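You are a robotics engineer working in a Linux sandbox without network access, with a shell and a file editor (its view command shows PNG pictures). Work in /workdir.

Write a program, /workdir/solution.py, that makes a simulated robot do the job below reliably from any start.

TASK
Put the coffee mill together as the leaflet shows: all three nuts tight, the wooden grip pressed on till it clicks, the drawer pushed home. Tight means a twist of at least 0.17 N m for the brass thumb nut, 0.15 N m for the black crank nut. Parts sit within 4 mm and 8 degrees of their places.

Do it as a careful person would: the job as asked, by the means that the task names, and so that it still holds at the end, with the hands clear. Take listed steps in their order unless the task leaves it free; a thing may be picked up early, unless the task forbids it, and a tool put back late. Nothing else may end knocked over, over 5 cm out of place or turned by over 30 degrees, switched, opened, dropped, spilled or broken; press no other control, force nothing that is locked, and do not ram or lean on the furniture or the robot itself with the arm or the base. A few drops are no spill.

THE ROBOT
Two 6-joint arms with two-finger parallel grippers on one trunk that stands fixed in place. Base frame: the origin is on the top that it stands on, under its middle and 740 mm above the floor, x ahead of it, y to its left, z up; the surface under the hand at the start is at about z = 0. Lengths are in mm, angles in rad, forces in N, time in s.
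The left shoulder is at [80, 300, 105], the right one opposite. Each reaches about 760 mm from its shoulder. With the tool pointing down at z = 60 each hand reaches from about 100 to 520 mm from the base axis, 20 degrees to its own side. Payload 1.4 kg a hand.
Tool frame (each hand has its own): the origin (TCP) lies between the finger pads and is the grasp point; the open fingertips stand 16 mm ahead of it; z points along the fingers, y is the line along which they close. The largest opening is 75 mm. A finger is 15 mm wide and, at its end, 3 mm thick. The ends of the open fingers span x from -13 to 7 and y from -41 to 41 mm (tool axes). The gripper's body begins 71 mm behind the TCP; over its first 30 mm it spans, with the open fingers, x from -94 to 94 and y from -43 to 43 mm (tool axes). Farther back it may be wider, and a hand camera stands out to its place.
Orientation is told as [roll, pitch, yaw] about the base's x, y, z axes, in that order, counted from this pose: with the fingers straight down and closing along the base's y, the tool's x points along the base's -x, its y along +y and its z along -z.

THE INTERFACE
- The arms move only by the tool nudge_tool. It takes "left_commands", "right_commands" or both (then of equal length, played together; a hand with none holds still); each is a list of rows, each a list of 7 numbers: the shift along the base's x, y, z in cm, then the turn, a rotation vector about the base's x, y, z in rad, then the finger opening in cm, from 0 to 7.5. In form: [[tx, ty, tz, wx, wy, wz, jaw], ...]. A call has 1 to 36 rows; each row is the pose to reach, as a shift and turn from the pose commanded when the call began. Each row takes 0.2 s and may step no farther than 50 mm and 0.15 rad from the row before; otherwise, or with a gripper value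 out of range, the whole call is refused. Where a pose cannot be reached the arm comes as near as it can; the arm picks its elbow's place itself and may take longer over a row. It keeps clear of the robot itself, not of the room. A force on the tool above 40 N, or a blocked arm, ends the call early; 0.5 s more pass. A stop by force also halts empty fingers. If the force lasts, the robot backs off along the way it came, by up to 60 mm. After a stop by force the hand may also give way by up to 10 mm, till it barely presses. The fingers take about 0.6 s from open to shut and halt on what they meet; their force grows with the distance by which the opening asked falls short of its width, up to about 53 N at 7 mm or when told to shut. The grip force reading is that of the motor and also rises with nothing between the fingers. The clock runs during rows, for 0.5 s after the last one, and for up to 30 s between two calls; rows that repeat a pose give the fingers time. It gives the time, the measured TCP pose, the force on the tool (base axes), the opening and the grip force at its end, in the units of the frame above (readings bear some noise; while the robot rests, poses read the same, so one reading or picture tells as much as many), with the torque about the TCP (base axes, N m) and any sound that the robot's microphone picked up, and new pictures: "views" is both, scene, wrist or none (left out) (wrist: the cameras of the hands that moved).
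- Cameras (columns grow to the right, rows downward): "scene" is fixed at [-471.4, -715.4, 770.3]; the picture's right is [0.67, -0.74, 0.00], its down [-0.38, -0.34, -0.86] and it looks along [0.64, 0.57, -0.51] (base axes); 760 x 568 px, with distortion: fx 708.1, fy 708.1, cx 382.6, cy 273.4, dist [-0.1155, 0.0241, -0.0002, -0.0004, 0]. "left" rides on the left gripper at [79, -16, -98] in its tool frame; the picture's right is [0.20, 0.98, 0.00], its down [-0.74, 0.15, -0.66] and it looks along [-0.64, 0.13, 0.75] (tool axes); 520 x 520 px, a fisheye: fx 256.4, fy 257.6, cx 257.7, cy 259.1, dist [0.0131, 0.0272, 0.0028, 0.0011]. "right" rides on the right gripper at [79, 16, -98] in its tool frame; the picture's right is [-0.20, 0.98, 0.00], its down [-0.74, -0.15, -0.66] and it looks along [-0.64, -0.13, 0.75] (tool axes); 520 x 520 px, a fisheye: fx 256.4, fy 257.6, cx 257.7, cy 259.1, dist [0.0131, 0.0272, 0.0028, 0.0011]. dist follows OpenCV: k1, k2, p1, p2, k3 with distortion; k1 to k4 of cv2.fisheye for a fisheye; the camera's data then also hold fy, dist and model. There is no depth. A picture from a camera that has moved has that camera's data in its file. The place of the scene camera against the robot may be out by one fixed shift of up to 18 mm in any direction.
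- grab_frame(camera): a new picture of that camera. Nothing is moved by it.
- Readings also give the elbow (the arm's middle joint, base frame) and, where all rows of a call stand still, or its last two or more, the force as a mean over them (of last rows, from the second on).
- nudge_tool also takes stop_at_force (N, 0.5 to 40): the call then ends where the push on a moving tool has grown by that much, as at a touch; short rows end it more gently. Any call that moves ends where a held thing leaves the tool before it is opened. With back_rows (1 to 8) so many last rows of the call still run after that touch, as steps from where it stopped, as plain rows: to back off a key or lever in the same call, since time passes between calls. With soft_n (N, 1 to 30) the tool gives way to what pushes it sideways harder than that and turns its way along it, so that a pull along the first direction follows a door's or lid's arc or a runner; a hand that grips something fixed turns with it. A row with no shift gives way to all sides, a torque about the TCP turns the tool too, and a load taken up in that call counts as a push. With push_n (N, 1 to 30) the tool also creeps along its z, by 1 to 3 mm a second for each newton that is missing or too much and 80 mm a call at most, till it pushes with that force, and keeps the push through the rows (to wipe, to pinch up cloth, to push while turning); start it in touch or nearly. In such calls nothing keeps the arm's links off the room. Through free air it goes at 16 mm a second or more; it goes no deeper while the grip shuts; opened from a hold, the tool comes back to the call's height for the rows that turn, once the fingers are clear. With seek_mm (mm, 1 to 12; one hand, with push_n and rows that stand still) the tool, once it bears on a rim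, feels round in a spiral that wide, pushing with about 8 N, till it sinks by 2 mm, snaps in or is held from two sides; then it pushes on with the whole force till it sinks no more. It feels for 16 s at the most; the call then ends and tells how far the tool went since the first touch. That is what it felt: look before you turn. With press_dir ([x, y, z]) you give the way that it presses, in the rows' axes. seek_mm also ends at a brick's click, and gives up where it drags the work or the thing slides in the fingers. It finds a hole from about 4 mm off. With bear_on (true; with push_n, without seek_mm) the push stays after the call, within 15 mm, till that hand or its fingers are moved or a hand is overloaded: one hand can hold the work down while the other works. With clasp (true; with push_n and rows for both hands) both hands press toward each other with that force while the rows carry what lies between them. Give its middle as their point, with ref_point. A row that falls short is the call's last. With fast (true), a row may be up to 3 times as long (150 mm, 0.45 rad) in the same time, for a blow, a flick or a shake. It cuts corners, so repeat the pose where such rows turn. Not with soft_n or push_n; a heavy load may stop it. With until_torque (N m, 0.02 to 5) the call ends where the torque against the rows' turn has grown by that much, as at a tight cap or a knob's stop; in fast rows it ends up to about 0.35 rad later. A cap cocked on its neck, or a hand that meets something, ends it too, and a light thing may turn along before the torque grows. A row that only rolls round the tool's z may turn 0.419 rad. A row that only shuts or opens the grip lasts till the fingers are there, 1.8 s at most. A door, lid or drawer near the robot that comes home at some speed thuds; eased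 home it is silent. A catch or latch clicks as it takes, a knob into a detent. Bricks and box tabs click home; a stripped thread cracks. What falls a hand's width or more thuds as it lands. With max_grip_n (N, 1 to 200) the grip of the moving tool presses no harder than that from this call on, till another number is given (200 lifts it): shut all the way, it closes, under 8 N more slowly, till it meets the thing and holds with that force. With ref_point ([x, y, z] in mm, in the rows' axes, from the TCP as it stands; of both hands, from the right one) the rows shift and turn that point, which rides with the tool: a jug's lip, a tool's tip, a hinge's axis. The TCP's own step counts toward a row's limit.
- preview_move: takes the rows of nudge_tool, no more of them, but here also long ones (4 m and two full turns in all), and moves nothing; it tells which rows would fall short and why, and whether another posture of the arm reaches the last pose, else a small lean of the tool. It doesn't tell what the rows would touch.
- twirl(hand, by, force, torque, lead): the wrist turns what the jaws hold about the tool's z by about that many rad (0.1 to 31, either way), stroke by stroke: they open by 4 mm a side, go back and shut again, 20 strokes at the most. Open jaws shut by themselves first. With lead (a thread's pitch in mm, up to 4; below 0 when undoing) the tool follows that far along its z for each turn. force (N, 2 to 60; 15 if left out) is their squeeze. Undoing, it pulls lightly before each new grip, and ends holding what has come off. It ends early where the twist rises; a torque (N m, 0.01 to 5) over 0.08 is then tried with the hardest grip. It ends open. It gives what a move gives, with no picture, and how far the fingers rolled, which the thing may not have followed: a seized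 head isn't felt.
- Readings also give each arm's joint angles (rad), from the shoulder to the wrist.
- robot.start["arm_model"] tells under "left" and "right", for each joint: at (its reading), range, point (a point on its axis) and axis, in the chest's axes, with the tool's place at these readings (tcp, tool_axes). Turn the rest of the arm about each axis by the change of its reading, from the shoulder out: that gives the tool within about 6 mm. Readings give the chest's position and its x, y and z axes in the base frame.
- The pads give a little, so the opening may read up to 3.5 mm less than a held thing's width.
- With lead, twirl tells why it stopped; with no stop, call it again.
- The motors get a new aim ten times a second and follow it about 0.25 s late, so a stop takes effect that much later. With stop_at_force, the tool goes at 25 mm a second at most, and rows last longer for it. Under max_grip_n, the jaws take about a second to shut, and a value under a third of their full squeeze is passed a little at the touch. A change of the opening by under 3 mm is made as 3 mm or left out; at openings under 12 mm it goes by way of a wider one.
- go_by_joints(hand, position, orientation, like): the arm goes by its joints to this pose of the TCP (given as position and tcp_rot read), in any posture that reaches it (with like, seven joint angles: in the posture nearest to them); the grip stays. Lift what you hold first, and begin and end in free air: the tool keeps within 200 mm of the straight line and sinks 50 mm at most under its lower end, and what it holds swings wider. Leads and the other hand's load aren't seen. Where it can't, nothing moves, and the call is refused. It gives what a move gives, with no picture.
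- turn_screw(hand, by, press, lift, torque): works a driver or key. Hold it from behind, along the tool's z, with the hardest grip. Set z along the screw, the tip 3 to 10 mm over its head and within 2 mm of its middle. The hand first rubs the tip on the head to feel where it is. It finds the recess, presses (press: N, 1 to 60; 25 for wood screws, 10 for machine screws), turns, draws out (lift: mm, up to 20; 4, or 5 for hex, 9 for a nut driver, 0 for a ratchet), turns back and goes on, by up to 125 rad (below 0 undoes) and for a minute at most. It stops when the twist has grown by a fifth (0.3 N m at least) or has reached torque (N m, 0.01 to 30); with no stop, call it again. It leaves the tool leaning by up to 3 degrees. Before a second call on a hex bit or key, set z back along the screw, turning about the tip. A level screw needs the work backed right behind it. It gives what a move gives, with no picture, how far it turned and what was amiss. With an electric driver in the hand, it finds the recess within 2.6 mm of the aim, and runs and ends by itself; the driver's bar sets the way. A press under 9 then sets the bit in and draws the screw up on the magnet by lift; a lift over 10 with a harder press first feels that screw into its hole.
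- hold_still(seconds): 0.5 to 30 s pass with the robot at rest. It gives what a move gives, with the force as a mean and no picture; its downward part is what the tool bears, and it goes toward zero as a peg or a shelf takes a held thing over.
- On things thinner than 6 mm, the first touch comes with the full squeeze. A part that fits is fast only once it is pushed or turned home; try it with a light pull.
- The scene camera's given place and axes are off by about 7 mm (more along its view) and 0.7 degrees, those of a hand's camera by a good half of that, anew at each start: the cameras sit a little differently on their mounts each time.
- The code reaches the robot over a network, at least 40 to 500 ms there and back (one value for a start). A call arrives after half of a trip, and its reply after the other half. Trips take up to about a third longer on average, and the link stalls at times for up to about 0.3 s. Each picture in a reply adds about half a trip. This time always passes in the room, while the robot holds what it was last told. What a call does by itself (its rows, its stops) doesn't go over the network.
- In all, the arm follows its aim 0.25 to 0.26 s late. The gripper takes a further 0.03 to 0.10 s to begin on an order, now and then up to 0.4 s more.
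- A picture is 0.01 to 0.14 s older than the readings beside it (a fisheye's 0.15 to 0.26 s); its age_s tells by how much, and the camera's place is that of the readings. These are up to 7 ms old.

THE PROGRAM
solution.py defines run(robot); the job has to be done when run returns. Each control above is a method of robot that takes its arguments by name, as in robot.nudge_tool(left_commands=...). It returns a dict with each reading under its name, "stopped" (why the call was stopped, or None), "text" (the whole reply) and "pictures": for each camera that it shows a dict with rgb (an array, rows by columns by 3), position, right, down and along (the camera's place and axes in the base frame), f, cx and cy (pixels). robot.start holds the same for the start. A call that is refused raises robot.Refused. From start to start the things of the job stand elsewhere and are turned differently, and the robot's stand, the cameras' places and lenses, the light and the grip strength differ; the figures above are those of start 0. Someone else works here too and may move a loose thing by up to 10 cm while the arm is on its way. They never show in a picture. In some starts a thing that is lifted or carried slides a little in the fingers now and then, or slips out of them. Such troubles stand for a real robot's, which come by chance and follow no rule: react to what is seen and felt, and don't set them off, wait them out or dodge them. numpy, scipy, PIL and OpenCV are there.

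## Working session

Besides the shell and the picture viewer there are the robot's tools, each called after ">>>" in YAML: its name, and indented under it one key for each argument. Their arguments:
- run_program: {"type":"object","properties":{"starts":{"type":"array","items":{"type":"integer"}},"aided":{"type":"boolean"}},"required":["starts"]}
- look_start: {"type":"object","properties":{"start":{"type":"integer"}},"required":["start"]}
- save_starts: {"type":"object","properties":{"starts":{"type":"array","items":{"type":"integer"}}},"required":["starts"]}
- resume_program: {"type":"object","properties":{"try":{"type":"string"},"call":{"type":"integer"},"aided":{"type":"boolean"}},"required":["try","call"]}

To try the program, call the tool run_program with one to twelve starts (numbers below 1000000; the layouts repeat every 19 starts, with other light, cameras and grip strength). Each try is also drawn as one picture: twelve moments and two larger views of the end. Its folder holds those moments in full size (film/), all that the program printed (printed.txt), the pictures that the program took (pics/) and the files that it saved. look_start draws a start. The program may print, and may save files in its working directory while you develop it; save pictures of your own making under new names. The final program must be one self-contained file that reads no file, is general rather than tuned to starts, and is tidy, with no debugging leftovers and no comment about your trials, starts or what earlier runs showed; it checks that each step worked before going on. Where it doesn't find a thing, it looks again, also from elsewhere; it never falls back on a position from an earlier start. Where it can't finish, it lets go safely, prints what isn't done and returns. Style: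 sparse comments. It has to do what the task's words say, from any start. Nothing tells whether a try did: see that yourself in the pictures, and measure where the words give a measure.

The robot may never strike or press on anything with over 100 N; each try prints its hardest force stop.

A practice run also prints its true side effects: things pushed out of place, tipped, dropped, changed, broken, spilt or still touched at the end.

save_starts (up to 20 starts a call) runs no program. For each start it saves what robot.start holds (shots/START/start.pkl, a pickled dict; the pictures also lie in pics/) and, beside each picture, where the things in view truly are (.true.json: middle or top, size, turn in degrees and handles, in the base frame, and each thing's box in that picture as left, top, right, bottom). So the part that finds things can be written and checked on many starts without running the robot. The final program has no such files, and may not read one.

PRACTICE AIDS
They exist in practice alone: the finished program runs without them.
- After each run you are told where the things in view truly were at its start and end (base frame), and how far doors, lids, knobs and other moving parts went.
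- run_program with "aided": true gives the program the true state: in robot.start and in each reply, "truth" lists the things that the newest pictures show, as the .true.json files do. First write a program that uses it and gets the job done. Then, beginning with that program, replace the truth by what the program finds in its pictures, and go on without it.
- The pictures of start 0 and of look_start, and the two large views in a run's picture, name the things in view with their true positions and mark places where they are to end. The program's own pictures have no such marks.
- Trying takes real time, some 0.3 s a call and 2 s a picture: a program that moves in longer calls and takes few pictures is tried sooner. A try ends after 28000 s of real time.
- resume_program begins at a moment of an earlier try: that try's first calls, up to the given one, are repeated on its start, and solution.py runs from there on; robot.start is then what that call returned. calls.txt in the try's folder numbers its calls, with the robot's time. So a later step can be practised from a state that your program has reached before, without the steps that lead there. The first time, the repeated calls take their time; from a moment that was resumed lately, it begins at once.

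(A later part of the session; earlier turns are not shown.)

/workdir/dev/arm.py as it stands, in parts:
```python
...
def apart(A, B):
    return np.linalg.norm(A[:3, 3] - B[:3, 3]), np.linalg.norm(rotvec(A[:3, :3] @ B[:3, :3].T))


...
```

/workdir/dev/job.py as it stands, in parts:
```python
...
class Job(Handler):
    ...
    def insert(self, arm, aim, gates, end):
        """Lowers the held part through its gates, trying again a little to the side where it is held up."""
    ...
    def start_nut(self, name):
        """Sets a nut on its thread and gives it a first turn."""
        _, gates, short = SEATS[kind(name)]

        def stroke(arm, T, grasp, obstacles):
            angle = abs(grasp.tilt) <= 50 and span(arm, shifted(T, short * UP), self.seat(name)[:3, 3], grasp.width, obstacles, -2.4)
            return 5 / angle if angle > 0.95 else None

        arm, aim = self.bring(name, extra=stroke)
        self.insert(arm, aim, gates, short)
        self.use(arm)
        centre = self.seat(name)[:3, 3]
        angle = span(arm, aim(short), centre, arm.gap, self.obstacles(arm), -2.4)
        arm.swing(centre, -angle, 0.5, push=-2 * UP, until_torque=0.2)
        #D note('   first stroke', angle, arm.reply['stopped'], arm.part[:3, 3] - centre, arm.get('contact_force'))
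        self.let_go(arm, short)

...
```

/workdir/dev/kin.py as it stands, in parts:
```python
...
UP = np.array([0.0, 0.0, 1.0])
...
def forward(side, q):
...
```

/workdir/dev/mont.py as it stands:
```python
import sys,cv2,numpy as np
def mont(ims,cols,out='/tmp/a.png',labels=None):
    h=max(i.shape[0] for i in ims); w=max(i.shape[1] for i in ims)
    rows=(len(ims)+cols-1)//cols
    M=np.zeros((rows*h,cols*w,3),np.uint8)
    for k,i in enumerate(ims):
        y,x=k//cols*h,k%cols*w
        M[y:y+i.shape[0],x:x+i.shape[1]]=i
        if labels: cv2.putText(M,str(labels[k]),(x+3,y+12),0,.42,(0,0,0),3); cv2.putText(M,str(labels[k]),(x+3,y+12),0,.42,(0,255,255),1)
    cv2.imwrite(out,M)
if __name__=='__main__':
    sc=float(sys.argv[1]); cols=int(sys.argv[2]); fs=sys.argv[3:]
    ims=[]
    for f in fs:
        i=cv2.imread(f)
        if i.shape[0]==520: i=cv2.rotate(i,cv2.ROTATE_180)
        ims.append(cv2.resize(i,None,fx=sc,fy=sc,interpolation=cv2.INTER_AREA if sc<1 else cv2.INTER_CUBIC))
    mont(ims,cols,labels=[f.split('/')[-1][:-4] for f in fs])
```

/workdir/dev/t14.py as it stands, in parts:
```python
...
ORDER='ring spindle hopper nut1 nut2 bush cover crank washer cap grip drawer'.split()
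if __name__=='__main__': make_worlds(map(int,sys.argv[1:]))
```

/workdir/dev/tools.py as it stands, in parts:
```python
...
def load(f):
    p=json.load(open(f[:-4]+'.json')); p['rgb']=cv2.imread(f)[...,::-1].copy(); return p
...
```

```bash
cd /workdir/dev; python - <<'E'
import pickle,glob
for f in glob.glob('/workdir/shots/*/start.pkl')[:4]:
    s=pickle.load(open(f,'rb'))
    print(s['arm_model']['left']['range'], s['arm_model']['right']['range'])
E
ls ../runs/039_start26/o0*; python mont.py 0.7 4 ../runs/039_start26/o009[68]*.png ../runs/039_start26/o010[0-7]*.png ../runs/039_start26/o011*.png; OBS=1 ./lg 039_start26 220 96 112
```

```text
[[-2.58309, 3.01942], [-1.53589, 2.05949], [0.0, 0.0], [0.03491, 3.05433], [-1.53589, 1.53589], [0.03491, 3.10669], [-2.05949, 2.05949]] [[-2.58309, 3.01942], [-1.53589, 2.05949], [0.0, 0.0], [0.03491, 3.05433], [-1.53589, 1.53589], [0.03491, 3.10669], [-2.05949, 2.05949]]
[[-2.58309, 3.01942], [-1.53589, 2.05949], [0.0, 0.0], [0.03491, 3.05433], [-1.53589, 1.53589], [0.03491, 3.10669], [-2.05949, 2.05949]] [[-2.58309, 3.01942], [-1.53589, 2.05949], [0.0, 0.0], [0.03491, 3.05433], [-1.53589, 1.53589], [0.03491, 3.10669], [-2.05949, 2.05949]]
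[[-2.58309, 3.01942], [-1.53589, 2.05949], [0.0, 0.0], [0.03491, 3.05433], [-1.53589, 1.53589], [0.03491, 3.10669], [-2.05949, 2.05949]] [[-2.58309, 3.01942], [-1.53589, 2.05949], [0.0, 0.0], [0.03491, 3.05433], [-1.53589, 1.53589], [0.03491, 3.10669], [-2.05949, 2.05949]]
[[-2.58309, 3.01942], [-1.53589, 2.05949], [0.0, 0.0], [0.03491, 3.05433], [-1.53589, 1.53589], [0.03491, 3.10669], [-2.05949, 2.05949]] [[-2.58309, 3.01942], [-1.53589, 2.05949], [0.0, 0.0], [0.03491, 3.05433], [-1.53589, 1.53589], [0.03491, 3.10669], [-2.05949, 2.05949]]
../runs/039_start26/o0023_locate.pkl
../runs/039_start26/o0023_locate_ring.png
../runs/039_start26/o0024_obs.pkl
../runs/039_start26/o0024_obs_ring.png
../runs/039_start26/o0027_obs.pkl
../runs/039_start26/o0027_obs_ring.png
../runs/039_start26/o0029_obs.pkl
../runs/039_start26/o0029_obs_ring.png
../runs/039_start26/o0032_obs.pkl
../runs/039_start26/o0032_obs_ring.png
../runs/039_start26/o0033_obs.pkl
../runs/039_start26/o0033_obs_ring.png
../runs/039_start26/o0034_obs.pkl
../runs/039_start26/o0034_obs_ring.png
../runs/039_start26/o0035_obs.pkl
../runs/039_start26/o0035_obs_ring.png
../runs/039_start26/o0036_obs.pkl
../runs/039_start26/o0036_obs_ring.png
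../runs/039_start26/o0037_obs.pkl
../runs/039_start26/o0037_obs_ring.png
../runs/039_start26/o0038_obs.pkl
../runs/039_start26/o0038_obs_ring.png
../runs/039_start26/o0039_obs.pkl
../runs/039_start26/o0039_obs_ring.png
../runs/039_start26/o0040_obs.pkl
../runs/039_start26/o0040_obs_ring.png
../runs/039_start26/o0041_obs.pkl
../runs/039_start26/o0041_obs_ring.png
../runs/039_start26/o0042_obs.pkl
../runs/039_start26/o0042_obs_ring.png
../runs/039_start26/o0043_obs.pkl
../runs/039_start26/o0043_obs_ring.png
../runs/039_start26/o0044_obs.pkl
../runs/039_start26/o0044_obs_ring.png
../runs/039_start26/o0045_obs.pkl
../runs/039_start26/o0045_obs_ring.png
../runs/039_start26/o0046_obs.pkl
../runs/039_start26/o0046_obs_ring.png
../runs/039_start26/o0047_obs.pkl
../runs/039_start26/o0047_obs_ring.png
../runs/039_start26/o0048_obs.pkl
../runs/039_start26/o0048_obs_ring.png
../runs/039_start26/o0049_obs.pkl
../runs/039_start26/o0049_obs_ring.png
../runs/039_start26/o0050_obs.pkl
../runs/039_start26/o0050_obs_ring.png
../runs/039_start26/o0051_obs.pkl
../runs/039_start26/o0051_obs_ring.png
../runs/039_start26/o0052_obs.pkl
../runs/039_start26/o0052_obs_ring.png
../runs/039_start26/o0053_obs.pkl
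../runs/039_start26/o0053_obs_ring.png
../runs/039_start26/o0054_obs.pkl
../runs/039_start26/o0054_obs_ring.png
../runs/039_start26/o0055_obs.pkl
../runs/039_start26/o0055_obs_ring.png
../runs/039_start26/o0056_obs.pkl
../runs/039_start26/o0056_obs_ring.png
../runs/039_start26/o0057_obs.pkl
../runs/039_start26/o0057_obs_ring.png
../runs/039_start26/o0058_obs.pkl
../runs/039_start26/o0058_obs_ring.png
../runs/039_start26/o0059_obs.pkl
../runs/039_start26/o0059_obs_ring.png
../runs/039_start26/o0060_obs.pkl
../runs/039_start26/o0060_obs_ring.png
../runs/039_start26/o0061_obs.pkl
../runs/039_start26/o0061_obs_ring.png
../runs/039_start26/o0062_obs.pkl
../runs/039_start26/o0062_obs_ring.png
../runs/039_start26/o0063_obs.pkl
../runs/039_start26/o0063_obs_ring.png
../runs/039_start26/o0064_obs.pkl
../runs/039_start26/o0064_obs_ring.png
../runs/039_start26/o0065_obs.pkl
../runs/039_start26/o0065_obs_ring.png
../runs/039_start26/o0066_obs.pkl
../runs/039_start26/o0066_obs_ring.png
../runs/039_start26/o0067_obs.pkl
../runs/039_start26/o0067_obs_ring.png
../runs/039_start26/o0068_obs.pkl
../runs/039_start26/o0068_obs_ring.png
../runs/039_start26/o0069_obs.pkl
../runs/039_start26/o0069_obs_ring.png
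../runs/039_start26/o0070_obs.pkl
../runs/039_start26/o0070_obs_ring.png
../runs/039_start26/o0071_obs.pkl
../runs/039_start26/o0071_obs_ring.png
../runs/039_start26/o0072_obs.pkl
../runs/039_start26/o0072_obs_ring.png
../runs/039_start26/o0073_obs.pkl
../runs/039_start26/o0073_obs_ring.png
../runs/039_start26/o0074_obs.pkl
../runs/039_start26/o0074_obs_ring.png
../runs/039_start26/o0075_obs.pkl
../runs/039_start26/o0075_obs_ring.png
../runs/039_start26/o0076_obs.pkl
../runs/039_start26/o0076_obs_ring.png
../runs/039_start26/o0077_obs.pkl
../runs/039_start26/o0077_obs_ring.png
../runs/039_start26/o0078_obs.pkl
../runs/039_start26/o0078_obs_ring.png
../runs/039_start26/o0079_obs.pkl
../runs/039_start26/o0079_obs_ring.png
../runs/039_start26/o0080_obs.pkl
../runs/039_start26/o0080_obs_ring.png
../runs/039_start26/o0081_obs.pkl
../runs/039_start26/o0081_obs_ring.png
../runs/039_start26/o0082_obs.pkl
../runs/039_start26/o0082_obs_ring.png
../runs/039_start26/o0083_obs.pkl
../runs/039_start26/o0083_obs_ring.png
../runs/039_start26/o0084_obs.pkl
../runs/039_start26/o0084_obs_ring.png
../runs/039_start26/o0085_obs.pkl
../runs/039_start26/o0085_obs_ring.png
../runs/039_start26/o0086_obs.pkl
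../runs/039_start26/o0086_obs_ring.png
../runs/039_start26/o0089_obs.pkl
../runs/039_start26/o0089_obs_ring.png
../runs/039_start26/o0091_locate.pkl
../runs/039_start26/o0091_locate_spindle.png
../runs/039_start26/o0092_obs.pkl
../runs/039_start26/o0092_obs_spindle.png
../runs/039_start26/o0096_obs.pkl
../runs/039_start26/o0096_obs_spindle.png
../runs/039_start26/o0098_obs.pkl
../runs/039_start26/o0098_obs_spindle.png
../runs/039_start26/o0100_obs.pkl
../runs/039_start26/o0100_obs_spindle.png
../runs/039_start26/o0101_obs.pkl
../runs/039_start26/o0101_obs_spindle.png
../runs/039_start26/o0102_obs.pkl
../runs/039_start26/o0102_obs_spindle.png
../runs/039_start26/o0103_obs.pkl
../runs/039_start26/o0103_obs_spindle.png
../runs/039_start26/o0104_obs.pkl
../runs/039_start26/o0104_obs_spindle.png
../runs/039_start26/o0105_obs.pkl
../runs/039_start26/o0105_obs_spindle.png
../runs/039_start26/o0106_obs.pkl
../runs/039_start26/o0106_obs_spindle.png
../runs/039_start26/o0107_obs.pkl
../runs/039_start26/o0107_obs_spindle.png
../runs/039_start26/o0108_obs.pkl
../runs/039_start26/o0108_obs_spindle.png
../runs/039_start26/o0109_obs.pkl
../runs/039_start26/o0109_obs_spindle.png
../runs/039_start26/o0110_obs.pkl
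../runs/039_start26/o0110_obs_spindle.png
../runs/039_start26/o0111_obs.pkl
../runs/039_start26/o0111_obs_spindle.png
[96] gripped spindle 9 9.80 [-1.3 -0.61 -0.5 ][-0.3 0.1 0.2]
[96] obs [0.65 1.29 0.28][-0.1 -0. 0.3] mill [ 1.02 -0.56 0.01] (spindle [-0.09 -0.49 0.2 ][-0.1 0. -4.6]) bod:71 spi:48 boa:45 cup:51
[96] in hand [ 1.31 0.34 -2.02][-0.3 0.4 0.1] -0.09
[98] slipped [0.20 0.21 0.31] 0.31 False
[98] obs [ 0.68 0.24 -1.12][-0.9 -0.1 0.1] mill [-1.53 -0.54 -0.01] spindle [-0.71 0.14 -0.22][-0.5 -3.2 0.2] -0.02 rin:48 bod:53 spi:29
[98] at mill 0.53
[99] watch right [-104.58 -191.68 -3.86] [ 0.52 -0.19 -0.83]
[100] obs [ 0.5 -0.47 -1.89][-1. -0.5 -0. ] mill [-1.13 1.06 0. ] spindle [0.12 0.05 0.01][-0. -0.2 0. ] 0.08 rin:48 bod:56 spi:34
[101] obs [-0.31 3.48 -1.02][-0.2 0.1 1. ] mill [ 0. -0. -0.] (spindle [-0.46 0.22 0.11][-2. -3.4 0.1]) rin:49 bod:55 spi:18
[101] at [ 1.08 -1.77 43.34] 0.27 [-2.40 0.10 -2.90] [([309 167 160] [103 217] -145 5)]
[102] obs [ 0.07 -0.14 -2.23][-0.7 -0.5 -0. ] mill [-0.16 0.31 0. ] spindle [ 0.02 -0. 0.01][0. 0.1 0. ] 0.01 rin:47 bod:55 spi:33
[103] obs [-0.46 3.74 -1.11][-0.2 0.1 1. ] mill [ 0. -0. -0.] (spindle [-0.83 0.44 -0.04][-1.4 -2.3 0. ]) rin:48 bod:55 spi:27
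[103] at [-2.78 1.58 43.16] 2.06 [1.30 -1.70 -1.60] [([308 170 160] [103 217] -145 6)]
[104] obs [ 0.07 0.26 -1.81][-1. -0.5 0. ] mill [-0.16 -0.58 -0. ] spindle [-0.37 -0.03 -0.02][-0.1 -1.8 -0. ] 0.11 rin:48 bod:58 spi:19
[105] obs [-1.02 3.31 -1.15][-0.3 0.1 0.8] mill [ 0. -0. -0.] (spindle [-0.2 0.12 -0.17][-1.6 -2.8 0.1]) rin:48 bod:55 spi:20
[105] at [ 0.92 0.37 41.87] 1.65 [-3.30 1.40 -2.50] [([311 168 158] [101 216] -145 8)]
[106] obs [-0.25 0.35 -1.88][-1.1 -0.7 0. ] mill [ 0.55 -0.8 -0. ] spindle [-0.2 -0.09 0.02][-0.2 0.3 -0. ] -0.01 rin:50 bod:58 spi:18
[107] obs [-0.78 2.66 -1.12][-0.4 0.1 0.7] mill [ 0. -0. -0.] (spindle [-0.02 0.06 -0.63][-1.3 -2.4 0.1]) rin:48 bod:54 spi:24
[107] at [-1.13 0.67 39.66] 2.38 [-2.40 1.90 -3.80] [([311 168 157] [99 215] -145 10)]
[108] obs [ 0.31 -0.25 -2.55][-1.1 -0.5 0. ] mill [-0.71 0.56 -0. ] spindle [-0.1 0.05 -0.09][ 0.2 -0.9 0. ] -0.14 rin:50 bod:57 spi:24
[109] obs [-1.69 3.28 -1.23][-0.3 0.2 0.5] mill [ 0. -0. -0.] (spindle [-0.44 0.18 0.76][-0.9 -1.6 0. ]) rin:45 bod:54 spi:18
[109] at [ 1.9 -1.56 36.52] 1.03 [-2.70 2.10 -2.50] [([314 166 154] [96 212] -145 12)]
[110] obs [-0.1 0.09 -2.42][-1. -0.3 -0. ] mill [ 0.23 -0.21 0. ] spindle [-0.31 0.12 -0.36][ 0.3 0.4 -0. ] -0.12 rin:50 bod:57 spi:27
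[111] obs [-1.57 3.05 -1.17][-0.4 0.1 0.6] mill [ 0. -0. -0.] (spindle [-0.26 0.15 0.04][-0.9 -1.4 0. ]) rin:45 bod:54 spi:20
[111] at [ 2.25 -2.25 37.61] 0.75 [-1 1.20 -1.60] [([315 165 154] [96 212] -145 12)]
[111] HELD UP
[112] TROUBLE the left hand was stopped: out of reach
[112] ---- checkpoint trouble
```

View /tmp/a.png

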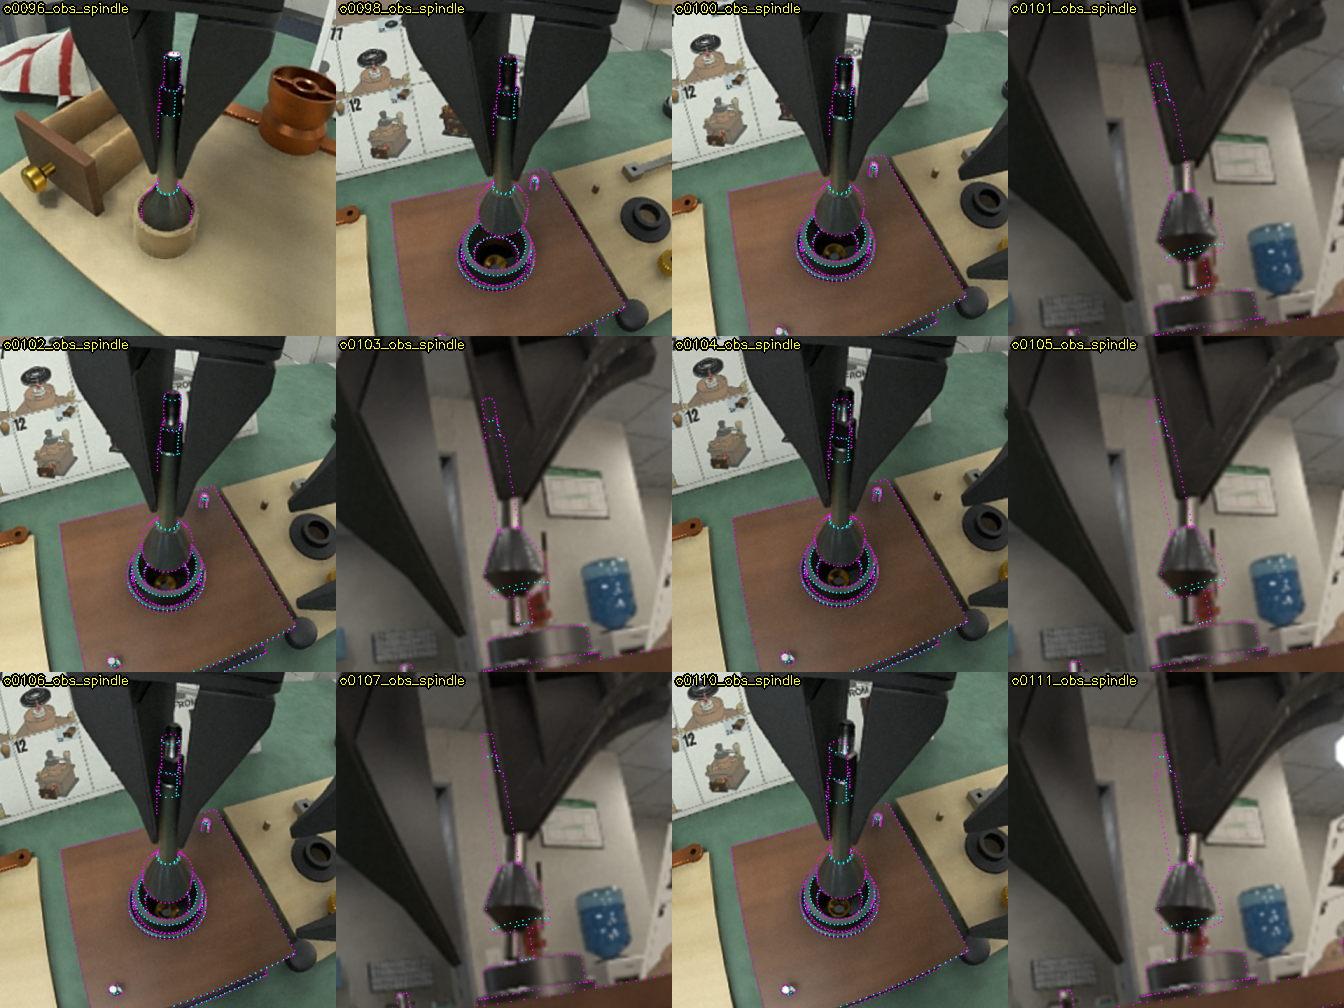

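```bash
cd /workdir/dev; ./lg 039_start26 170 0 86 | cut -c1-150; grep -n "^SEATS" -A8 parts.py
```

```text
[0] ===== 0 finding the parts
[0] ---- checkpoint step0
[22] hopper (0.48 [423.9 363.29 36.08] 0.06)
[22] drawer (0.46 [299.93 470.03 32.97] 0.68)
[22] cover (0.54 [331.44 -12.56 14.97] 0.35)
[22] dish (0.34 [ 497.49 -222.6 17.21] 2.63)
[22] spindle (0.39 [277.63 392.71 65.03] 1.79)
[22] ring (0.48 [294.66 274.13 17.19] 21.72)
[22] crank (0.40 [394.95 -78.83 24.52] 2.84)
[22] washer (0.28 [ 336.41 -148.01 16.71] 0.35)
[22] nut1 (0.50 [272.18 3.27 18.04] 0.53)
[22] nut2 (0.41 [260.15 -99.28 16.83] 0.21)
[22] cap (0.50 [246.7 69.42 9.61] 5.74)
[22] bush (0.44 [298.79 89.99 12.3 ] 88.04)
[22] grip (0.33 [ 271.12 -152.96 24.49] 0.45)
[22] opening 0.21 0.41
[22] opening 0.21 0.46
[22] ===== 1 ring burr
[22] ---- checkpoint step1
[23] locate ring [(0.59 4.40 20) (0.59 4.40 20) (0.41 1.90 18) (0.40 1.70 17)]
[23] plan ring left 3.29 3.63 20 [ 2.35 0. 21.85]
[27] gripped ring 42.20 43.40 [ 0.43 -0.07 -2.18][-0. 0.2 -0.3]
[27] in hand [-2. -0.46 -2.48][1.2 0.1 0.2] 0.64
[29] at mill 0.62
[31] watch right [-176.28 -111.5 55.12] [-0.04 0.28 -0.96]
[33] at [ 1.04 -0.78 10.24] 0.34 [1 0.20 0.40] [([311 169 102] [94 110] -3 0)]
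[35] at [-1.64 0.02 8.83] 0.51 [2.20 -0.50 -0.60] [([309 171 100] [92 108] -3 0)]
[37] at [-0. 0.32 8.12] 0.29 [0.10 -0.10 -1.40] [([312 171 100] [91 108] -3 0)]
[39] at [-2.03 -0.98 2.82] 1.30 [5.40 3.10 8.70] [([309 169 95] [86 103] -2 1)]
[39] HELD UP
[42] at [-3.25 -0.29 12.76] 0.41 [2.50 -0.20 0.70] [([308 170 104] [96 113] -3 1)]
[44] at [-0.11 1.37 9.24] 0.77 [-0.30 0.30 0.50] [([310 171 101] [92 110] -3 2)]
[46] at [0.51 2.67 5.13] 1.83 [-0.90 0.60 -0.90] [([310 171 98] [90 107] -3 1)]
[48] at [-0.99 -0.54 8.06] 1.67 [-2.80 0 -1.90] [([308 169 100] [91 109] -3 2)]
[50] at [-1.98 1.01 3.53] 0.55 [3.20 0.10 0.40] [([309 170 96] [88 105] -3 1)]
[52] at [-1.89 1.21 2.56] 0.68 [-1.70 2.70 2.80] [([308 170 95] [86 104] -3 1)]
[54] at [-1.71 -0.67 2.73] 0.33 [0.20 3.30 8.90] [([308 169 95] [86 104] -3 2)]
[54] HELD UP
[57] at [-0.16 -0.36 11.3 ] 2.92 [-1.40 -0.90 0.60] [([310 170 103] [94 112] -4 3)]
[59] at [ 1.38 -0.4 8.01] 0.26 [2.30 -0.10 -0.30] [([312 169 100] [91 109] -3 2)]
[61] at [ 0.28 -2.3 2.58] 2.37 [0.40 1.40 4] [([310 169 95] [85 104] -3 2)]
[63] at [ 0.59 -2.78 2.47] 3.24 [3.10 3.40 8.40] [([311 168 94] [85 104] -3 3)]
[63] HELD UP
[66] at [-1.11 0.92 11.72] 3.76 [-0.40 0.50 -2.60] [([309 171 104] [94 114] -3 4)]
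[68] at [-0.87 2.41 2.98] 5.54 [3.60 2.10 7.70] [([309 171 95] [85 105] -3 3)]
[68] HELD UP
[71] at [ 0.51 -1.23 11.44] 3.40 [0 -0.70 -0.20] [([310 168 103] [94 113] -3 4)]
[73] at [-1.7 -3.68 3.31] 6.02 [0.40 1.70 4.90] [([308 167 95] [85 106] -2 6)]
[73] HELD UP
[76] at [ 0. 0.44 12.54] 2.30 [-0.40 0.60 -1.90] [([310 171 104] [95 114] -4 3)]
[78] at [1.02 3.2 9.28] 0.88 [-0.90 -0.20 0.10] [([311 172 101] [93 110] -3 2)]
[80] at [1.35 2.04 5.23] 0.70 [-2.60 -0.10 -2] [([311 171 98] [90 107] -3 1)]
[82] at [0.41 0.45 7.08] 0.72 [-0.30 0 -0.30] [([310 170 99] [90 108] -4 1)]
[84] at [0.97 0.53 6.59] 0.47 [-0.40 0.20 -0.80] [([311 170 99] [90 107] -3 1)]
[86] at [-0.47 -2.07 -0.54] 10.35 [0.80 3.20 8.20] [([310 169 95] [86 104] -3 2)]
83:SEATS = dict(
84-    ring=Seat(83.9, [4], 0), spindle=Seat(62, [38, 9], 0), hopper=Seat(83.5, [89, 44, 13], 0), nut=Seat(88.7, [8.3], 5.8),
85-    bush=Seat(125.8, [47, 25, 9], 0), cover=Seat(135.6, [37, 6], 0), crank=Seat(150.3, [22], 10), washer=Seat(162.5, [10], 4.5),
86-    cap=Seat(165.2, [7.8], 5.2), grip=Seat(11, [17], 8), drawer=Seat(12, [93], 40))
87-CRANK_ARM = 85.2
88-
89-LABELS = dict(ring='ring burr', spindle='spindle', hopper='hopper', nut='thumb nut', bush='bush', cover='cover', crank='crank',
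90-              washer='washer', cap='crank nut', grip='wooden grip', drawer='drawer', body='mill', dish='dish')
91-
```

```bash
cd /workdir/dev; cat view.py
```

```text
class View:
    """A picture with its lens, its camera pose and its colour gradients."""

    def __init__(self, pic, C=None):
        self.lens = Lens(pic)
        self.C = camera_pose(pic) if C is None else C
        self.rgb = np.asarray(pic['rgb'])[..., :3].astype(np.float32)
        smooth = cv2.GaussianBlur(self.rgb, (0, 0), 0.8)
        self.gx = cv2.Sobel(smooth, -1, 1, 0, scale=0.125)
        self.gy = cv2.Sobel(smooth, -1, 0, 1, scale=0.125)
        self.level = cv2.GaussianBlur(smooth.mean(2), (0, 0), 1.5) + 25
        h, w = self.level.shape
        y, x = np.mgrid[:h, :w]
        self.valid = (x > 2) & (y > 2) & (x < w - 3) & (y < h - 3)
        if self.lens.fisheye:
            self.valid &= np.hypot(x - w / 2, y - h / 2) < 0.555 * w
        self.depth = np.where(self.valid, 1e4, 0).astype(np.float32)
        self.depth[372:] = 0
        self.log = np.log(smooth + 4)
        self.screens, self.materials = [], None

    def on_plane(self, uv, z):
        rays = self.lens.rays(uv) @ self.C[:3, :3].T
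        return self.C[:3, 3] + rays * (z - self.C[2, 3]) / np.minimum(rays[..., 2:], -1e-3)

    def balance(self, table):
        """Sets the colours against that of the table top, which it measures if enough of it is in view."""
        uv = np.argwhere(self.valid[::5, ::5])[:, ::-1] * 5
        x, y, _ = self.on_plane(uv, 0).T
        colour = self.log[uv[:, 1], uv[:, 0]][(np.abs(x - 290) < 290) & (np.abs(y) < 600)]
        green = colour[(colour[:, 1] - colour[:, 0] > 0.09) & (colour[:, 1] > 3.9)]
        if len(green) > 250:
            table = np.median(green[green[:, 1] > np.percentile(green[:, 1], 30)], 0)
        r, g, b = (self.log - np.float32(table)).transpose(2, 0, 1)
        self.colour = np.dstack([r - g, b - g, g])
        return table

    def mask_hand(self, mount, gap):
        """Notes for each pixel how far the camera sees before its own hand is in the way."""
        top, bottom = 180, 366
        y, x = np.mgrid[top:bottom:2, :self.depth.shape[1]:2]
        rays = self.lens.rays(np.stack([x, y], -1) + 0.5) @ mount[:3, :3].T
        near = np.full(x.shape, 1e4, np.float32)
        for sign in (1, -1):
            eye, ray = mount[:3, 3] * [1, sign, 1] - [0, gap / 2, 0], rays * [1, sign, 1]
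            for part in FINGER.solids:
                slope = ray @ part.planes[:, :3].T + 1e-9
                t = (0.6 - part.planes[:, 3] - part.planes[:, :3] @ eye) / slope
                enter, leave = np.where(slope < 0, t, 0).max(-1), np.where(slope > 0, t, 1e4).min(-1)
                near = np.where(enter < leave, np.minimum(near, enter + 3), near)
        near = cv2.erode(np.kron(near, np.ones((2, 2))).astype(np.float32), np.ones((3, 3), np.uint8))
        self.depth[top:bottom] = np.minimum(self.depth[top:bottom], near[:, :self.depth.shape[1]])
        self.depth[bottom:] = 0
        self.valid = self.depth > 1e3

    def sees(self, uv, far=1e3):
        h, w = self.depth.shape
        row, col = np.clip(uv[..., 1] + 0.5, 0, h - 1).astype(int), np.clip(uv[..., 0] + 0.5, 0, w - 1).astype(int)
        return self.depth[row, col] > far

    def pixels(self, P):
        return self.lens.project(apply(inv(self.C), P))

    def outline(self, shape, T, others=(), px=3.0):
        """Visible edge samples of a shape whose pose in the camera's frame is T."""
        eye = inv(T)[:3, 3]
        step = px * np.linalg.norm(eye - shape.middle) / self.lens.f[0]
        P, D, kind, index = shape.edges(eye, step)
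        Q = apply(T, P)
        uv = self.lens.project(Q)
        along = self.lens.project(Q + 0.1 * D @ T[:3, :3].T) - uv
        size = np.linalg.norm(along, axis=1)
        far = np.linalg.norm(Q, axis=1)
        keep = self.sees(uv, far) & (Q[:, 2] > 5) & (size * far > 0.03 * self.lens.f[0])
        for other, U in [*others, *self.screens]:
            if other is not shape and keep.any():
                Ui = inv(U)
                keep[keep] = ~other.hides(apply(Ui, Q[keep]), Ui[:3, 3])
        along = along[keep] / size[keep, None]
        return Outline(P[keep], uv[keep], np.c_[-along[:, 1], along[:, 0]], kind[keep], far[keep], index[keep], step)

    def across(self, uv, normal):
        """Gradient across the edge, and how far it stands out as an edge of that direction (0 to 1)."""
        gx, gy = sample(self.gx, uv), sample(self.gy, uv)
        nx, ny = normal[..., :1], normal[..., 1:]
        g2, t2 = ((gx * nx + gy * ny) ** 2).sum(-1), ((gy * nx - gx * ny) ** 2).sum(-1)
        contrast = g2 / (0.055 * sample(self.level, uv)) ** 2
        return np.sqrt(g2), contrast / (1 + contrast) * (g2 / (g2 + t2 + 1e-6)) ** 3

    def peaks(self, line, reach):
        s = np.arange(-reach - 1.0, reach + 2)
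        uv = line.uv[:, None] + line.normal[:, None] * s[:, None]
        g, quality = self.across(uv, line.normal[:, None])
        a, b, c = g[:, :-2], g[:, 1:-1], g[:, 2:]
        top = (b > a) & (b >= c) & self.sees(uv[:, 1:-1], line.far[:, None])
        place = s[1:-1] + np.where(top, 0.5 * (a - c) / np.minimum(a - 2 * b + c, -1e-6), 0)
        return place, top * quality[:, 1:-1] * np.sqrt(b / (g.max(1, keepdims=True) + 1e-6))


Outline = namedtuple('Outline', 'points uv normal kind far index step')
Fit = namedtuple('Fit', 'x cov score seen')


def sample(image, uv):
    flat = np.ascontiguousarray(uv, np.float32).reshape(-1, 2)
    if not len(flat):
        return np.zeros(uv.shape[:-1] + image.shape[2:], np.float32)
    grid = np.resize(flat, (-(-len(flat) // 256), 256, 2))
    out = cv2.remap(image, grid, None, cv2.INTER_LINEAR, borderMode=cv2.BORDER_REPLICATE)
    return out.reshape((-1,) + image.shape[2:])[:len(flat)].reshape(uv.shape[:-1] + image.shape[2:])


def moved(T, x, about=None):
    """T shifted by x[:3] and turned by x[3:] about a point (outer axes)."""
    R, c = rot(x[3:6]), T[:3, 3] if about is None else about
    return pose(R @ T[:3, :3], R @ (T[:3, 3] - c) + c + x[:3])


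def match(place, quality, shift, width):
    gap = place - shift[:, None]
    w = quality * np.exp(-0.5 * (gap / width) ** 2)
    total = w.sum(1)
    return (w * place).sum(1) / (total + 1e-9), total / (total + 0.2), total


def fit(items, poses, prior, x=None, reaches=(7, 4, 2, 2)):
    """Edge fit of the (view, shape) items; poses(x) gives their poses in the cameras' frames."""
    prior = np.asarray(prior, float)
    info = np.diag(prior ** -2.0) if prior.ndim == 1 else np.linalg.inv(prior)
    n = len(info)
    x = np.zeros(n) if x is None else np.array(x, float)
    H, score, seen = info, np.zeros(len(items)), np.zeros(len(items), int)
    for reach in reaches:
        Ts, nudged = poses(x), [poses(x + 1e-4 * e) for e in np.eye(n)]
        J, found, owner, weight = [], [], [], []
        for k, (view, shape) in enumerate(items):
            others = [(s, T) for (v, s), T in zip(items, Ts) if v is view]
            line = view.outline(shape, Ts[k], others)
            dT = np.array([U[k][:3] for U in nudged])
            uv = view.lens.project(line.points @ dT[:, :, :3].transpose(0, 2, 1) + dT[:, None, :, 3])
            J.append(((uv - line.uv) * line.normal).sum(-1).T / 1e-4)
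            found.append(view.peaks(line, reach))
            owner.append(np.full(len(line.uv), k))
            weight.append(np.where(line.kind == 2, 1.0, 0.4))
        J, owner, weight = np.vstack(J), np.concatenate(owner), np.concatenate(weight)
        place, quality = (np.vstack(a) for a in zip(*found))
        dx = np.zeros(n)
        for width in np.geomspace(max(reach / 1.6, 1.0), max(reach / 4, 0.7), 8):
            target, w, _ = match(place, quality, J @ dx, width)
            w = w * weight / (2.5 * width ** 2)
            H = info + J.T @ (J * w[:, None])
            dx = np.linalg.solve(H, J.T @ (w * target) - info @ x)
        x = x + dx
        support = np.minimum(match(place, quality, J @ dx, 0.8)[2], 1)
        seen = np.bincount(owner, minlength=len(items))
        score = np.bincount(owner, support * weight, len(items)) / (np.bincount(owner, weight, len(items)) + 1e-6)
    return Fit(x, np.linalg.inv(H), score, seen)
```

```bash
cd /workdir/dev; cat > m1.py <<'E'
import pickle,glob,numpy as np,sys
sys.path.insert(0,'.')
from off import *
np.set_printoptions(precision=1,suppress=True,linewidth=220)
R=[]
for f in sorted(glob.glob('../runs/039_*/moves.pkl')):
    M=pickle.load(open(f,'rb'))
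    for k,m in enumerate(M):
        call,side,path,orders,got,lead,push,stop,opt,held=m
        if stop or push is not None or 'push_n' in opt or 'until_torque' in opt: continue
        R.append(dict(f=f,call=call,side=side,path=path,orders=orders,got=got,lead=lead,opt=opt,held=held))
if __name__=='__main__':
  print(len(R))
  small=[r for r in R if apart(forward(r['side'],r['path'][0]),forward(r['side'],r['path'][-1]))[0]<12 and np.abs(r['path']-r['path'][0]).max()<0.08]
  print(len(small))
  E=np.array([r['got']-r['path'][-1] for r in small])*1e3
  print('rms joint err mrad',np.sqrt((E**2).mean(0)))
  P=np.array([forward(r['side'],r['got'])[:3,3]-forward(r['side'],r['path'][-1])[:3,3] for r in small])
  print('rms tip',np.sqrt((P**2).mean(0)))
  for r in [r for r in R if r['f'].find('start26')>0 and 32<=r['call']<=62]:
    print(r['call'],r['side'][0],'want',(r['path'][-1]-r['path'][0])*1e3,'cmd',(r['orders'][-1]-r['orders'][0])*1e3,'got',(r['got']-r['path'][0])*1e3,'lead0',r['lead']*1e3,len(r['orders'])-1,forward(r['side'],r['got'])[:3,3]-forward(r['side'],r['path'][-1])[:3,3])
E
./py m1.py
```

```text
2004
673
rms joint err mrad [2.2 3.6 4.8 6.1 5.7 7.6]
rms tip [0.8 0.9 1.2]
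32 l want [  6.3   8.   41.1 -40.   18.4   9.2] cmd [ 10.3   8.   41.1 -40.9  18.4  19. ] got [  7.1   9.6  37.7 -37.8  17.4   7. ] lead0 [-2.   3.   3.  -8.1  8.   0.2] 3 [0.6 0.3 0.3]
34 l want [ 4.9 -4.9 13.  -7.7  4.1  7.2] cmd [ 5.8 -9.3 13.  -7.7  4.1  7.2] got [  7.1 -11.9  18.6 -10.9   2.2   7.9] lead0 [ 1.2  1.4  3.  -9.   8.  10. ] 1 [-0.5  0.9  0.2]
36 l want [-4.4  8.  -6.3 -0.1 -8.5 -3.5] cmd [ -6.3   8.   -6.7  -0.9 -24.5 -22.8] got [-1.8  5.7 -2.6 -2.7 -1.2 -3.4] lead0 [-0.1  3.  -2.6 -5.8  8.   9.3] 1 [-0.1 -0.3  0.4]
40 l want [ -0.1  -7.2 -32.6  40.7  -0.1  -0.1] cmd [ -1.1 -20.  -34.6  66.9  12.7  -1.1] got [ -2.7 -12.9 -29.   48.3  -3.6  -1. ] lead0 [ -0.3   9.8  -1.  -17.2 -20.7  -2.3] 3 [-2.8  0.2  0.4]
41 l want [  1.3  -9.6   9.7 -23.8  -8.1   8.8] cmd [  2.  -15.3  15.7 -34.2 -11.6  21.2] got [  3.9 -13.5   8.1 -18.5  -6.4  11.9] lead0 [ 1.3  2.7 -3.   1.4 -4.4 -2.4] 1 [-0.6  0.5  1.6]
43 l want [  3.1   9.5   6.  -19.4   1.1   5.1] cmd [  5.7  11.7   6.  -19.4  10.2   8.2] got [  6.4   3.5   9.7 -22.   -0.5   7.6] lead0 [-0.5  0.9  3.  -9.  -8.   6.9] 2 [-0.1  1.1  0.4]
45 l want [-1.  11.7 -1.1  1.8  6.7 -3.2] cmd [ -1.7  11.7  -3.5  15.8  12.  -20.7] got [-3.5 11.3  0.2  3.9  3.  -7.3] lead0 [-1.3  3.  -0.7 -6.4  2.7  7.5] 1 [-0.9 -0.1 -0.5]
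47 l want [ 7.6  8.8 -0.2  5.6 30.   8.5] cmd [ 9.1  8.8 -0.2  9.  30.  24.4] got [13.3 12.  -4.  16.1 29.4 13.2] lead0 [ 0.5  3.  -3.   5.5  8.  -5.9] 1 [-0.6  1.7  0.3]
49 l want [-10.  -11.7  12.6 -22.  -20.9  -5.2] cmd [-10.  -14.5  14.7 -29.5 -36.9 -20.5] got [ -6.1  -7.5  14.5 -25.  -13.   -1. ] lead0 [-2.  -0.2  0.9 -1.5  8.   5.3] 1 [ 0.4 -0.1 -0.7]
55 l want [  0.1  -7.5 -32.7  41.2  -0.1   0.1] cmd [  0.9 -13.4 -48.9  70.2   6.5   0.9] got [ -2.6 -11.3 -33.2  43.8  -9.2  -0.6] lead0 [  0.7   2.9  13.2 -20.  -14.6  -5. ] 3 [-0.7  0.6  0.1]
56 l want [26.6 21.4  2.8 -4.5 46.5 39.4] cmd [ 26.6  23.6   8.3 -20.   53.5  52.8] got [22.2 16.5  3.6 -8.9 34.4 34.7] lead0 [ 2.   0.8 -2.6  6.4  1.1 -3.4] 2 [ 0.3  0.4 -0.4]
58 l want [-23.3 -21.3  10.5 -22.5 -43.9 -36. ] cmd [-27.3 -27.3  11.3 -26.8 -59.9 -56. ] got [-25.  -14.    7.3 -23.8 -36.5 -33.2] lead0 [ 2.   3.   2.2 -4.7  8.  10. ] 2 [ 0.7 -1.5 -0.4]
```

```bash
cd /workdir/dev; cat > st <<'E'
#!/bin/bash
# st RUNPREFIX: per step: calls/held-ups
for d in /workdir/runs/$1*/; do [ -f $d/log.txt ] && awk -v d=$(basename $d) '/=====/{n=substr($1,2)+0; if(name!="")s=s" "name":"n-n0 (h?"h"h:"") (t?"T"t:""); name=$4=="first"?"nut1":$4=="second"?"nut2":$4=="finding"?"sv":$5=="nut"?"cap":$4; n0=n;h=0;t=0} /HELD UP/{h++} /TROUBLE/{t++} /^\[/{m=substr($1,2)+0} END{print substr(d,10) s" "name":"m-n0 (h?"h"h:"") (t?"T"t:"")}' $d/log.txt; done
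E
chmod +x st; ./st 039; ./lg 039_start24 150 | awk '/===== 6/{p=1} p' | head -75
```

```text
19 sv:0
20 sv:0
23 sv:22 ring:19 spindle:54h1 hopper:49 nut1:101T1 nut2:100 bush:38 cover:39 crank:53T6
24 sv:22 ring:25 spindle:42h1 hopper:55h2 nut1:117T1 nut2:119 bush:674h48T6
25 sv:0
26 sv:22 ring:67h5 spindle:24h1T6
27 sv:0
28 sv:23 ring:27T1 spindle:52h2 hopper:41 nut1:88 nut2:9T6
30 sv:22 ring:25 spindle:144T4 hopper:34 nut1:99 nut2:139T1 bush:84h4 cover:26 crank:55T6
31 sv:22 ring:41T1 spindle:30 hopper:50h1 nut1:102 nut2:105 bush:44h1 cover:29 crank:453T6
33 sv:22 ring:23 spindle:77h5 hopper:36 nut1:104h1 nut2:43T6
34 sv:0
[380] ===== 6 bush
[380] ---- checkpoint step6
[381] locate bush [(0.62 3.30 0) (0.61 3.10 2) (0.43 1.80 45) (0.35 1.30 61)]
[381] plan bush right 5.37 40.33 40 [ 5.92 0. 23.39]
[387] gripped bush 22.40 23.90 [ 0.85 -0.47 1.29][ 0.2 -0. -0.2]
[387] in hand [ 1.97 -0.12 -0.44][0.2 1.2 0.3] -0.21
[390] at mill 0.54
[391] watch left [-75.92 156.06 3.93] [-0.11 0. -0.99]
[393] at [ 0.8 1.87 54.41] 1.25 [0.50 -0.80 0.80] [([322 117 190] [181 199] -110 2)]
[395] at [ 0. 0.85 48.9 ] 1.21 [2.70 3.20 1.60] [([321 115 184] [175 193] -110 3)]
[397] at [-1.52 -0.26 49.22] 0.54 [4.50 2.60 1.90] [([319 115 184] [175 193] -110 2)]
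[399] at [-1.03 0.14 49.55] 1.12 [3.40 1.90 1.50] [([319 115 184] [175 193] -110 2)]
[401] at [ 1.85 0.33 50.67] 1 [0 -0.50 -0.20] [([322 115 186] [176 195] -111 3)]
[403] at [ 2.07 -1.25 42.86] 1.26 [4.80 3.50 1.70] [([322 115 177] [168 187] -111 3)]
[405] at [ 0.55 0.08 29.75] 0.43 [4.50 2.90 1.90] [([321 116 164] [155 173] -110 2)]
[407] at [-0.6 1.56 21.96] 2.89 [5.10 3.50 1.60] [([320 116 157] [148 166] -110 2)]
[409] at [-0.98 0.97 19.58] 2.33 [-5.10 -4.20 -2.30] [([319 115 155] [145 164] -110 4)]
[411] at [-1.45 1.09 16.21] 0.97 [-4.40 -3.20 -0.80] [([319 116 152] [142 163] -110 6)]
[413] at [-2.19 2.57 14.32] 1.41 [1.40 1.40 2.80] [([318 117 151] [140 161] -110 6)]
[415] at [-2.1 2.99 13.49] 2.05 [-3.50 -1.40 1.40] [([318 117 150] [139 160] -110 7)]
[417] at [-2.72 3.98 13.53] 0.53 [-4 -1.40 0.90] [([317 118 149] [139 160] -110 8)]
[419] at [-3.14 4.35 9.18] 0.81 [0.60 1.10 5.70] [([317 118 145] [135 156] -110 8)]
[419] HELD UP
[422] at [ 1.11 -2.7 14.38] 3.44 [-4.10 -0.60 -2.50] [([321 113 149] [139 158] -110 3)]
[424] at [-0.36 -4.35 10.91] 2.05 [-2.20 -0.50 -1.70] [([319 111 145] [137 154] -110 1)]
[426] at [-1.46 -3.62 8.51] 1.26 [1.50 1.60 0.20] [([318 112 143] [134 152] -110 1)]
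[428] at [ 0.48 -0.96 13.84] 1.70 [-3.60 -2.10 -1.50] [([320 115 148] [139 157] -110 1)]
[430] at [ 0.06 -0.59 8.55] 0.42 [3.90 2.40 0.10] [([320 115 143] [133 152] -110 3)]
[432] at [-0.66 0.7 7.98] 3.58 [4.40 2.80 0.70] [([319 115 143] [133 152] -110 3)]
[432] HELD UP
[435] at [ 1.09 -0.13 20.19] 2.28 [-3.20 -2.70 -0.90] [([321 114 155] [146 163] -110 0)]
[437] at [ 0.47 -0.23 6.48] 0.80 [3.40 2.90 1.50] [([320 115 141] [132 150] -110 1)]
[439] at [-0.09 -0.16 4.18] 0.36 [2.10 1 3.60] [([320 115 139] [130 148] -110 1)]
[439] HELD UP
[442] at [-2.63 -1.84 14.11] 1.52 [-1.10 -0.70 1] [([317 114 148] [139 157] -110 2)]
[444] at [-1.14 1.45 12.35] 1.10 [-0.50 -0.40 1.10] [([319 117 146] [137 155] -110 3)]
[446] at [ 1.41 0.47 12.27] 1.30 [1.30 1.20 1.60] [([321 116 146] [136 156] -110 4)]
[448] at [ 0.91 -0.92 11.95] 0.91 [2.50 1.10 1] [([320 114 146] [135 156] -110 6)]
[450] at [-0.14 -0.28 11.51] 0.61 [4.50 0.30 4] [([319 115 145] [135 155] -110 5)]
[452] at [-0.29 1.64 10.31] 0.78 [4 -1 4.80] [([318 118 144] [135 154] -110 2)]
[452] HELD UP
[455] at [-1.62 0.25 12.74] 1.14 [-0.50 0.10 -2.60] [([318 115 147] [138 156] -109 1)]
[457] at [-0.89 -2.51 12.82] 1.22 [4.60 2.50 -0.10] [([319 113 147] [138 156] -109 2)]
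[459] at [-1.1 -2.64 12.57] 1.76 [4 2.20 0.70] [([319 114 146] [137 156] -110 3)]
[461] at [ 0.27 -1.95 11.73] 1.05 [0.90 0 1.40] [([320 114 146] [136 156] -110 5)]
[463] at [ 1.54 -0.85 12.18] 1.92 [-0.10 -0.50 1.50] [([321 115 146] [136 156] -110 4)]
[465] at [ 0.25 1.29 11.22] 3.79 [1.80 -1.40 6] [([320 116 145] [135 155] -109 5)]
[465] HELD UP
[468] at [-0.84 1.97 17.73] 2.67 [-4.50 -2.90 -0.70] [([319 116 152] [144 161] -109 1)]
[470] at [ 0.98 1.15 14.51] 1.28 [-3.80 -2.20 -0.90] [([321 115 149] [140 158] -109 2)]
[472] at [-0.42 -0.06 4.33] 2.30 [3.40 0.80 3.40] [([319 115 139] [130 148] -109 2)]
[474] at [-0.37 0.36 4.58] 2.02 [3.70 -1.20 6.60] [([319 116 139] [130 148] -109 1)]
[474] HELD UP
[477] at [-3.77 -0.41 11.47] 1.89 [4.30 2.50 0.90] [([316 115 146] [137 154] -109 1)]
[479] at [-1.06 -1.56 12.12] 1.36 [4.30 3.50 -0.10] [([318 114 146] [137 155] -109 1)]
[481] at [-0.95 -1.22 12.77] 1.50 [3.50 1.80 1.10] [([318 115 147] [137 156] -109 2)]
[483] at [-1.37 -1.98 10.51] 0.62 [3 1.90 0.10] [([318 114 145] [135 154] -109 4)]
[485] at [-1.05 -0.97 10.81] 0.41 [-2 -1.80 -2] [([319 114 145] [135 154] -109 4)]
[487] at [-0.69 0.65 10.09] 3.21 [2.30 -0.30 3.90] [([319 115 144] [135 154] -109 5)]
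[487] HELD UP
[490] at [ 0.97 1.98 21.08] 3.14 [-4.10 -2.40 -1] [([321 115 156] [147 164] -109 1)]
[492] at [ 0.41 -0.55 14.82] 2.64 [-2.70 -3 -1.70] [([320 114 149] [140 158] -108 2)]
[494] at [-0.98 -1.11 10.1 ] 1.43 [3 2.40 0.60] [([319 115 144] [136 153] -109 0)]
[496] at [ 2.32 -1.26 9.88] 0.92 [3.90 4.50 0.40] [([322 115 144] [135 153] -109 1)]
[498] at [ 2.18 -1.39 10.16] 1.01 [5.30 3.10 0.30] [([321 114 144] [135 153] -109 2)]
[500] at [ 0.32 -0.77 6.85] 0.22 [3 1.20 1.50] [([320 115 141] [132 150] -109 3)]
[502] at [-0.5 0.15 4.36] 5.07 [4.60 0.50 5.30] [([320 115 139] [129 149] -109 4)]
[502] HELD UP
[505] at [-1.36 1.05 17.96] 1.65 [-4.10 -3 -2.10] [([319 115 153] [144 161] -109 1)]
[507] at [-0.66 1.23 14.9 ] 2.36 [-3.90 -2.60 -1.40] [([319 116 149] [140 158] -109 2)]
[509] at [-0.85 0.7 6.28] 1.62 [3.20 0.30 3.40] [([319 116 141] [132 150] -109 2)]
[511] at [-0.54 0.9 6.24] 0.98 [1.40 -3.90 7.30] [([319 116 141] [132 150] -109 2)]
[511] HELD UP
[514] at [-1.67 -1.79 12.7 ] 2.92 [1.80 1.90 1.20] [([318 114 147] [138 156] -109 3)]
[516] at [-3.13 -2.61 10.71] 1.01 [4.40 3.40 1.10] [([317 112 145] [136 154] -108 1)]
```

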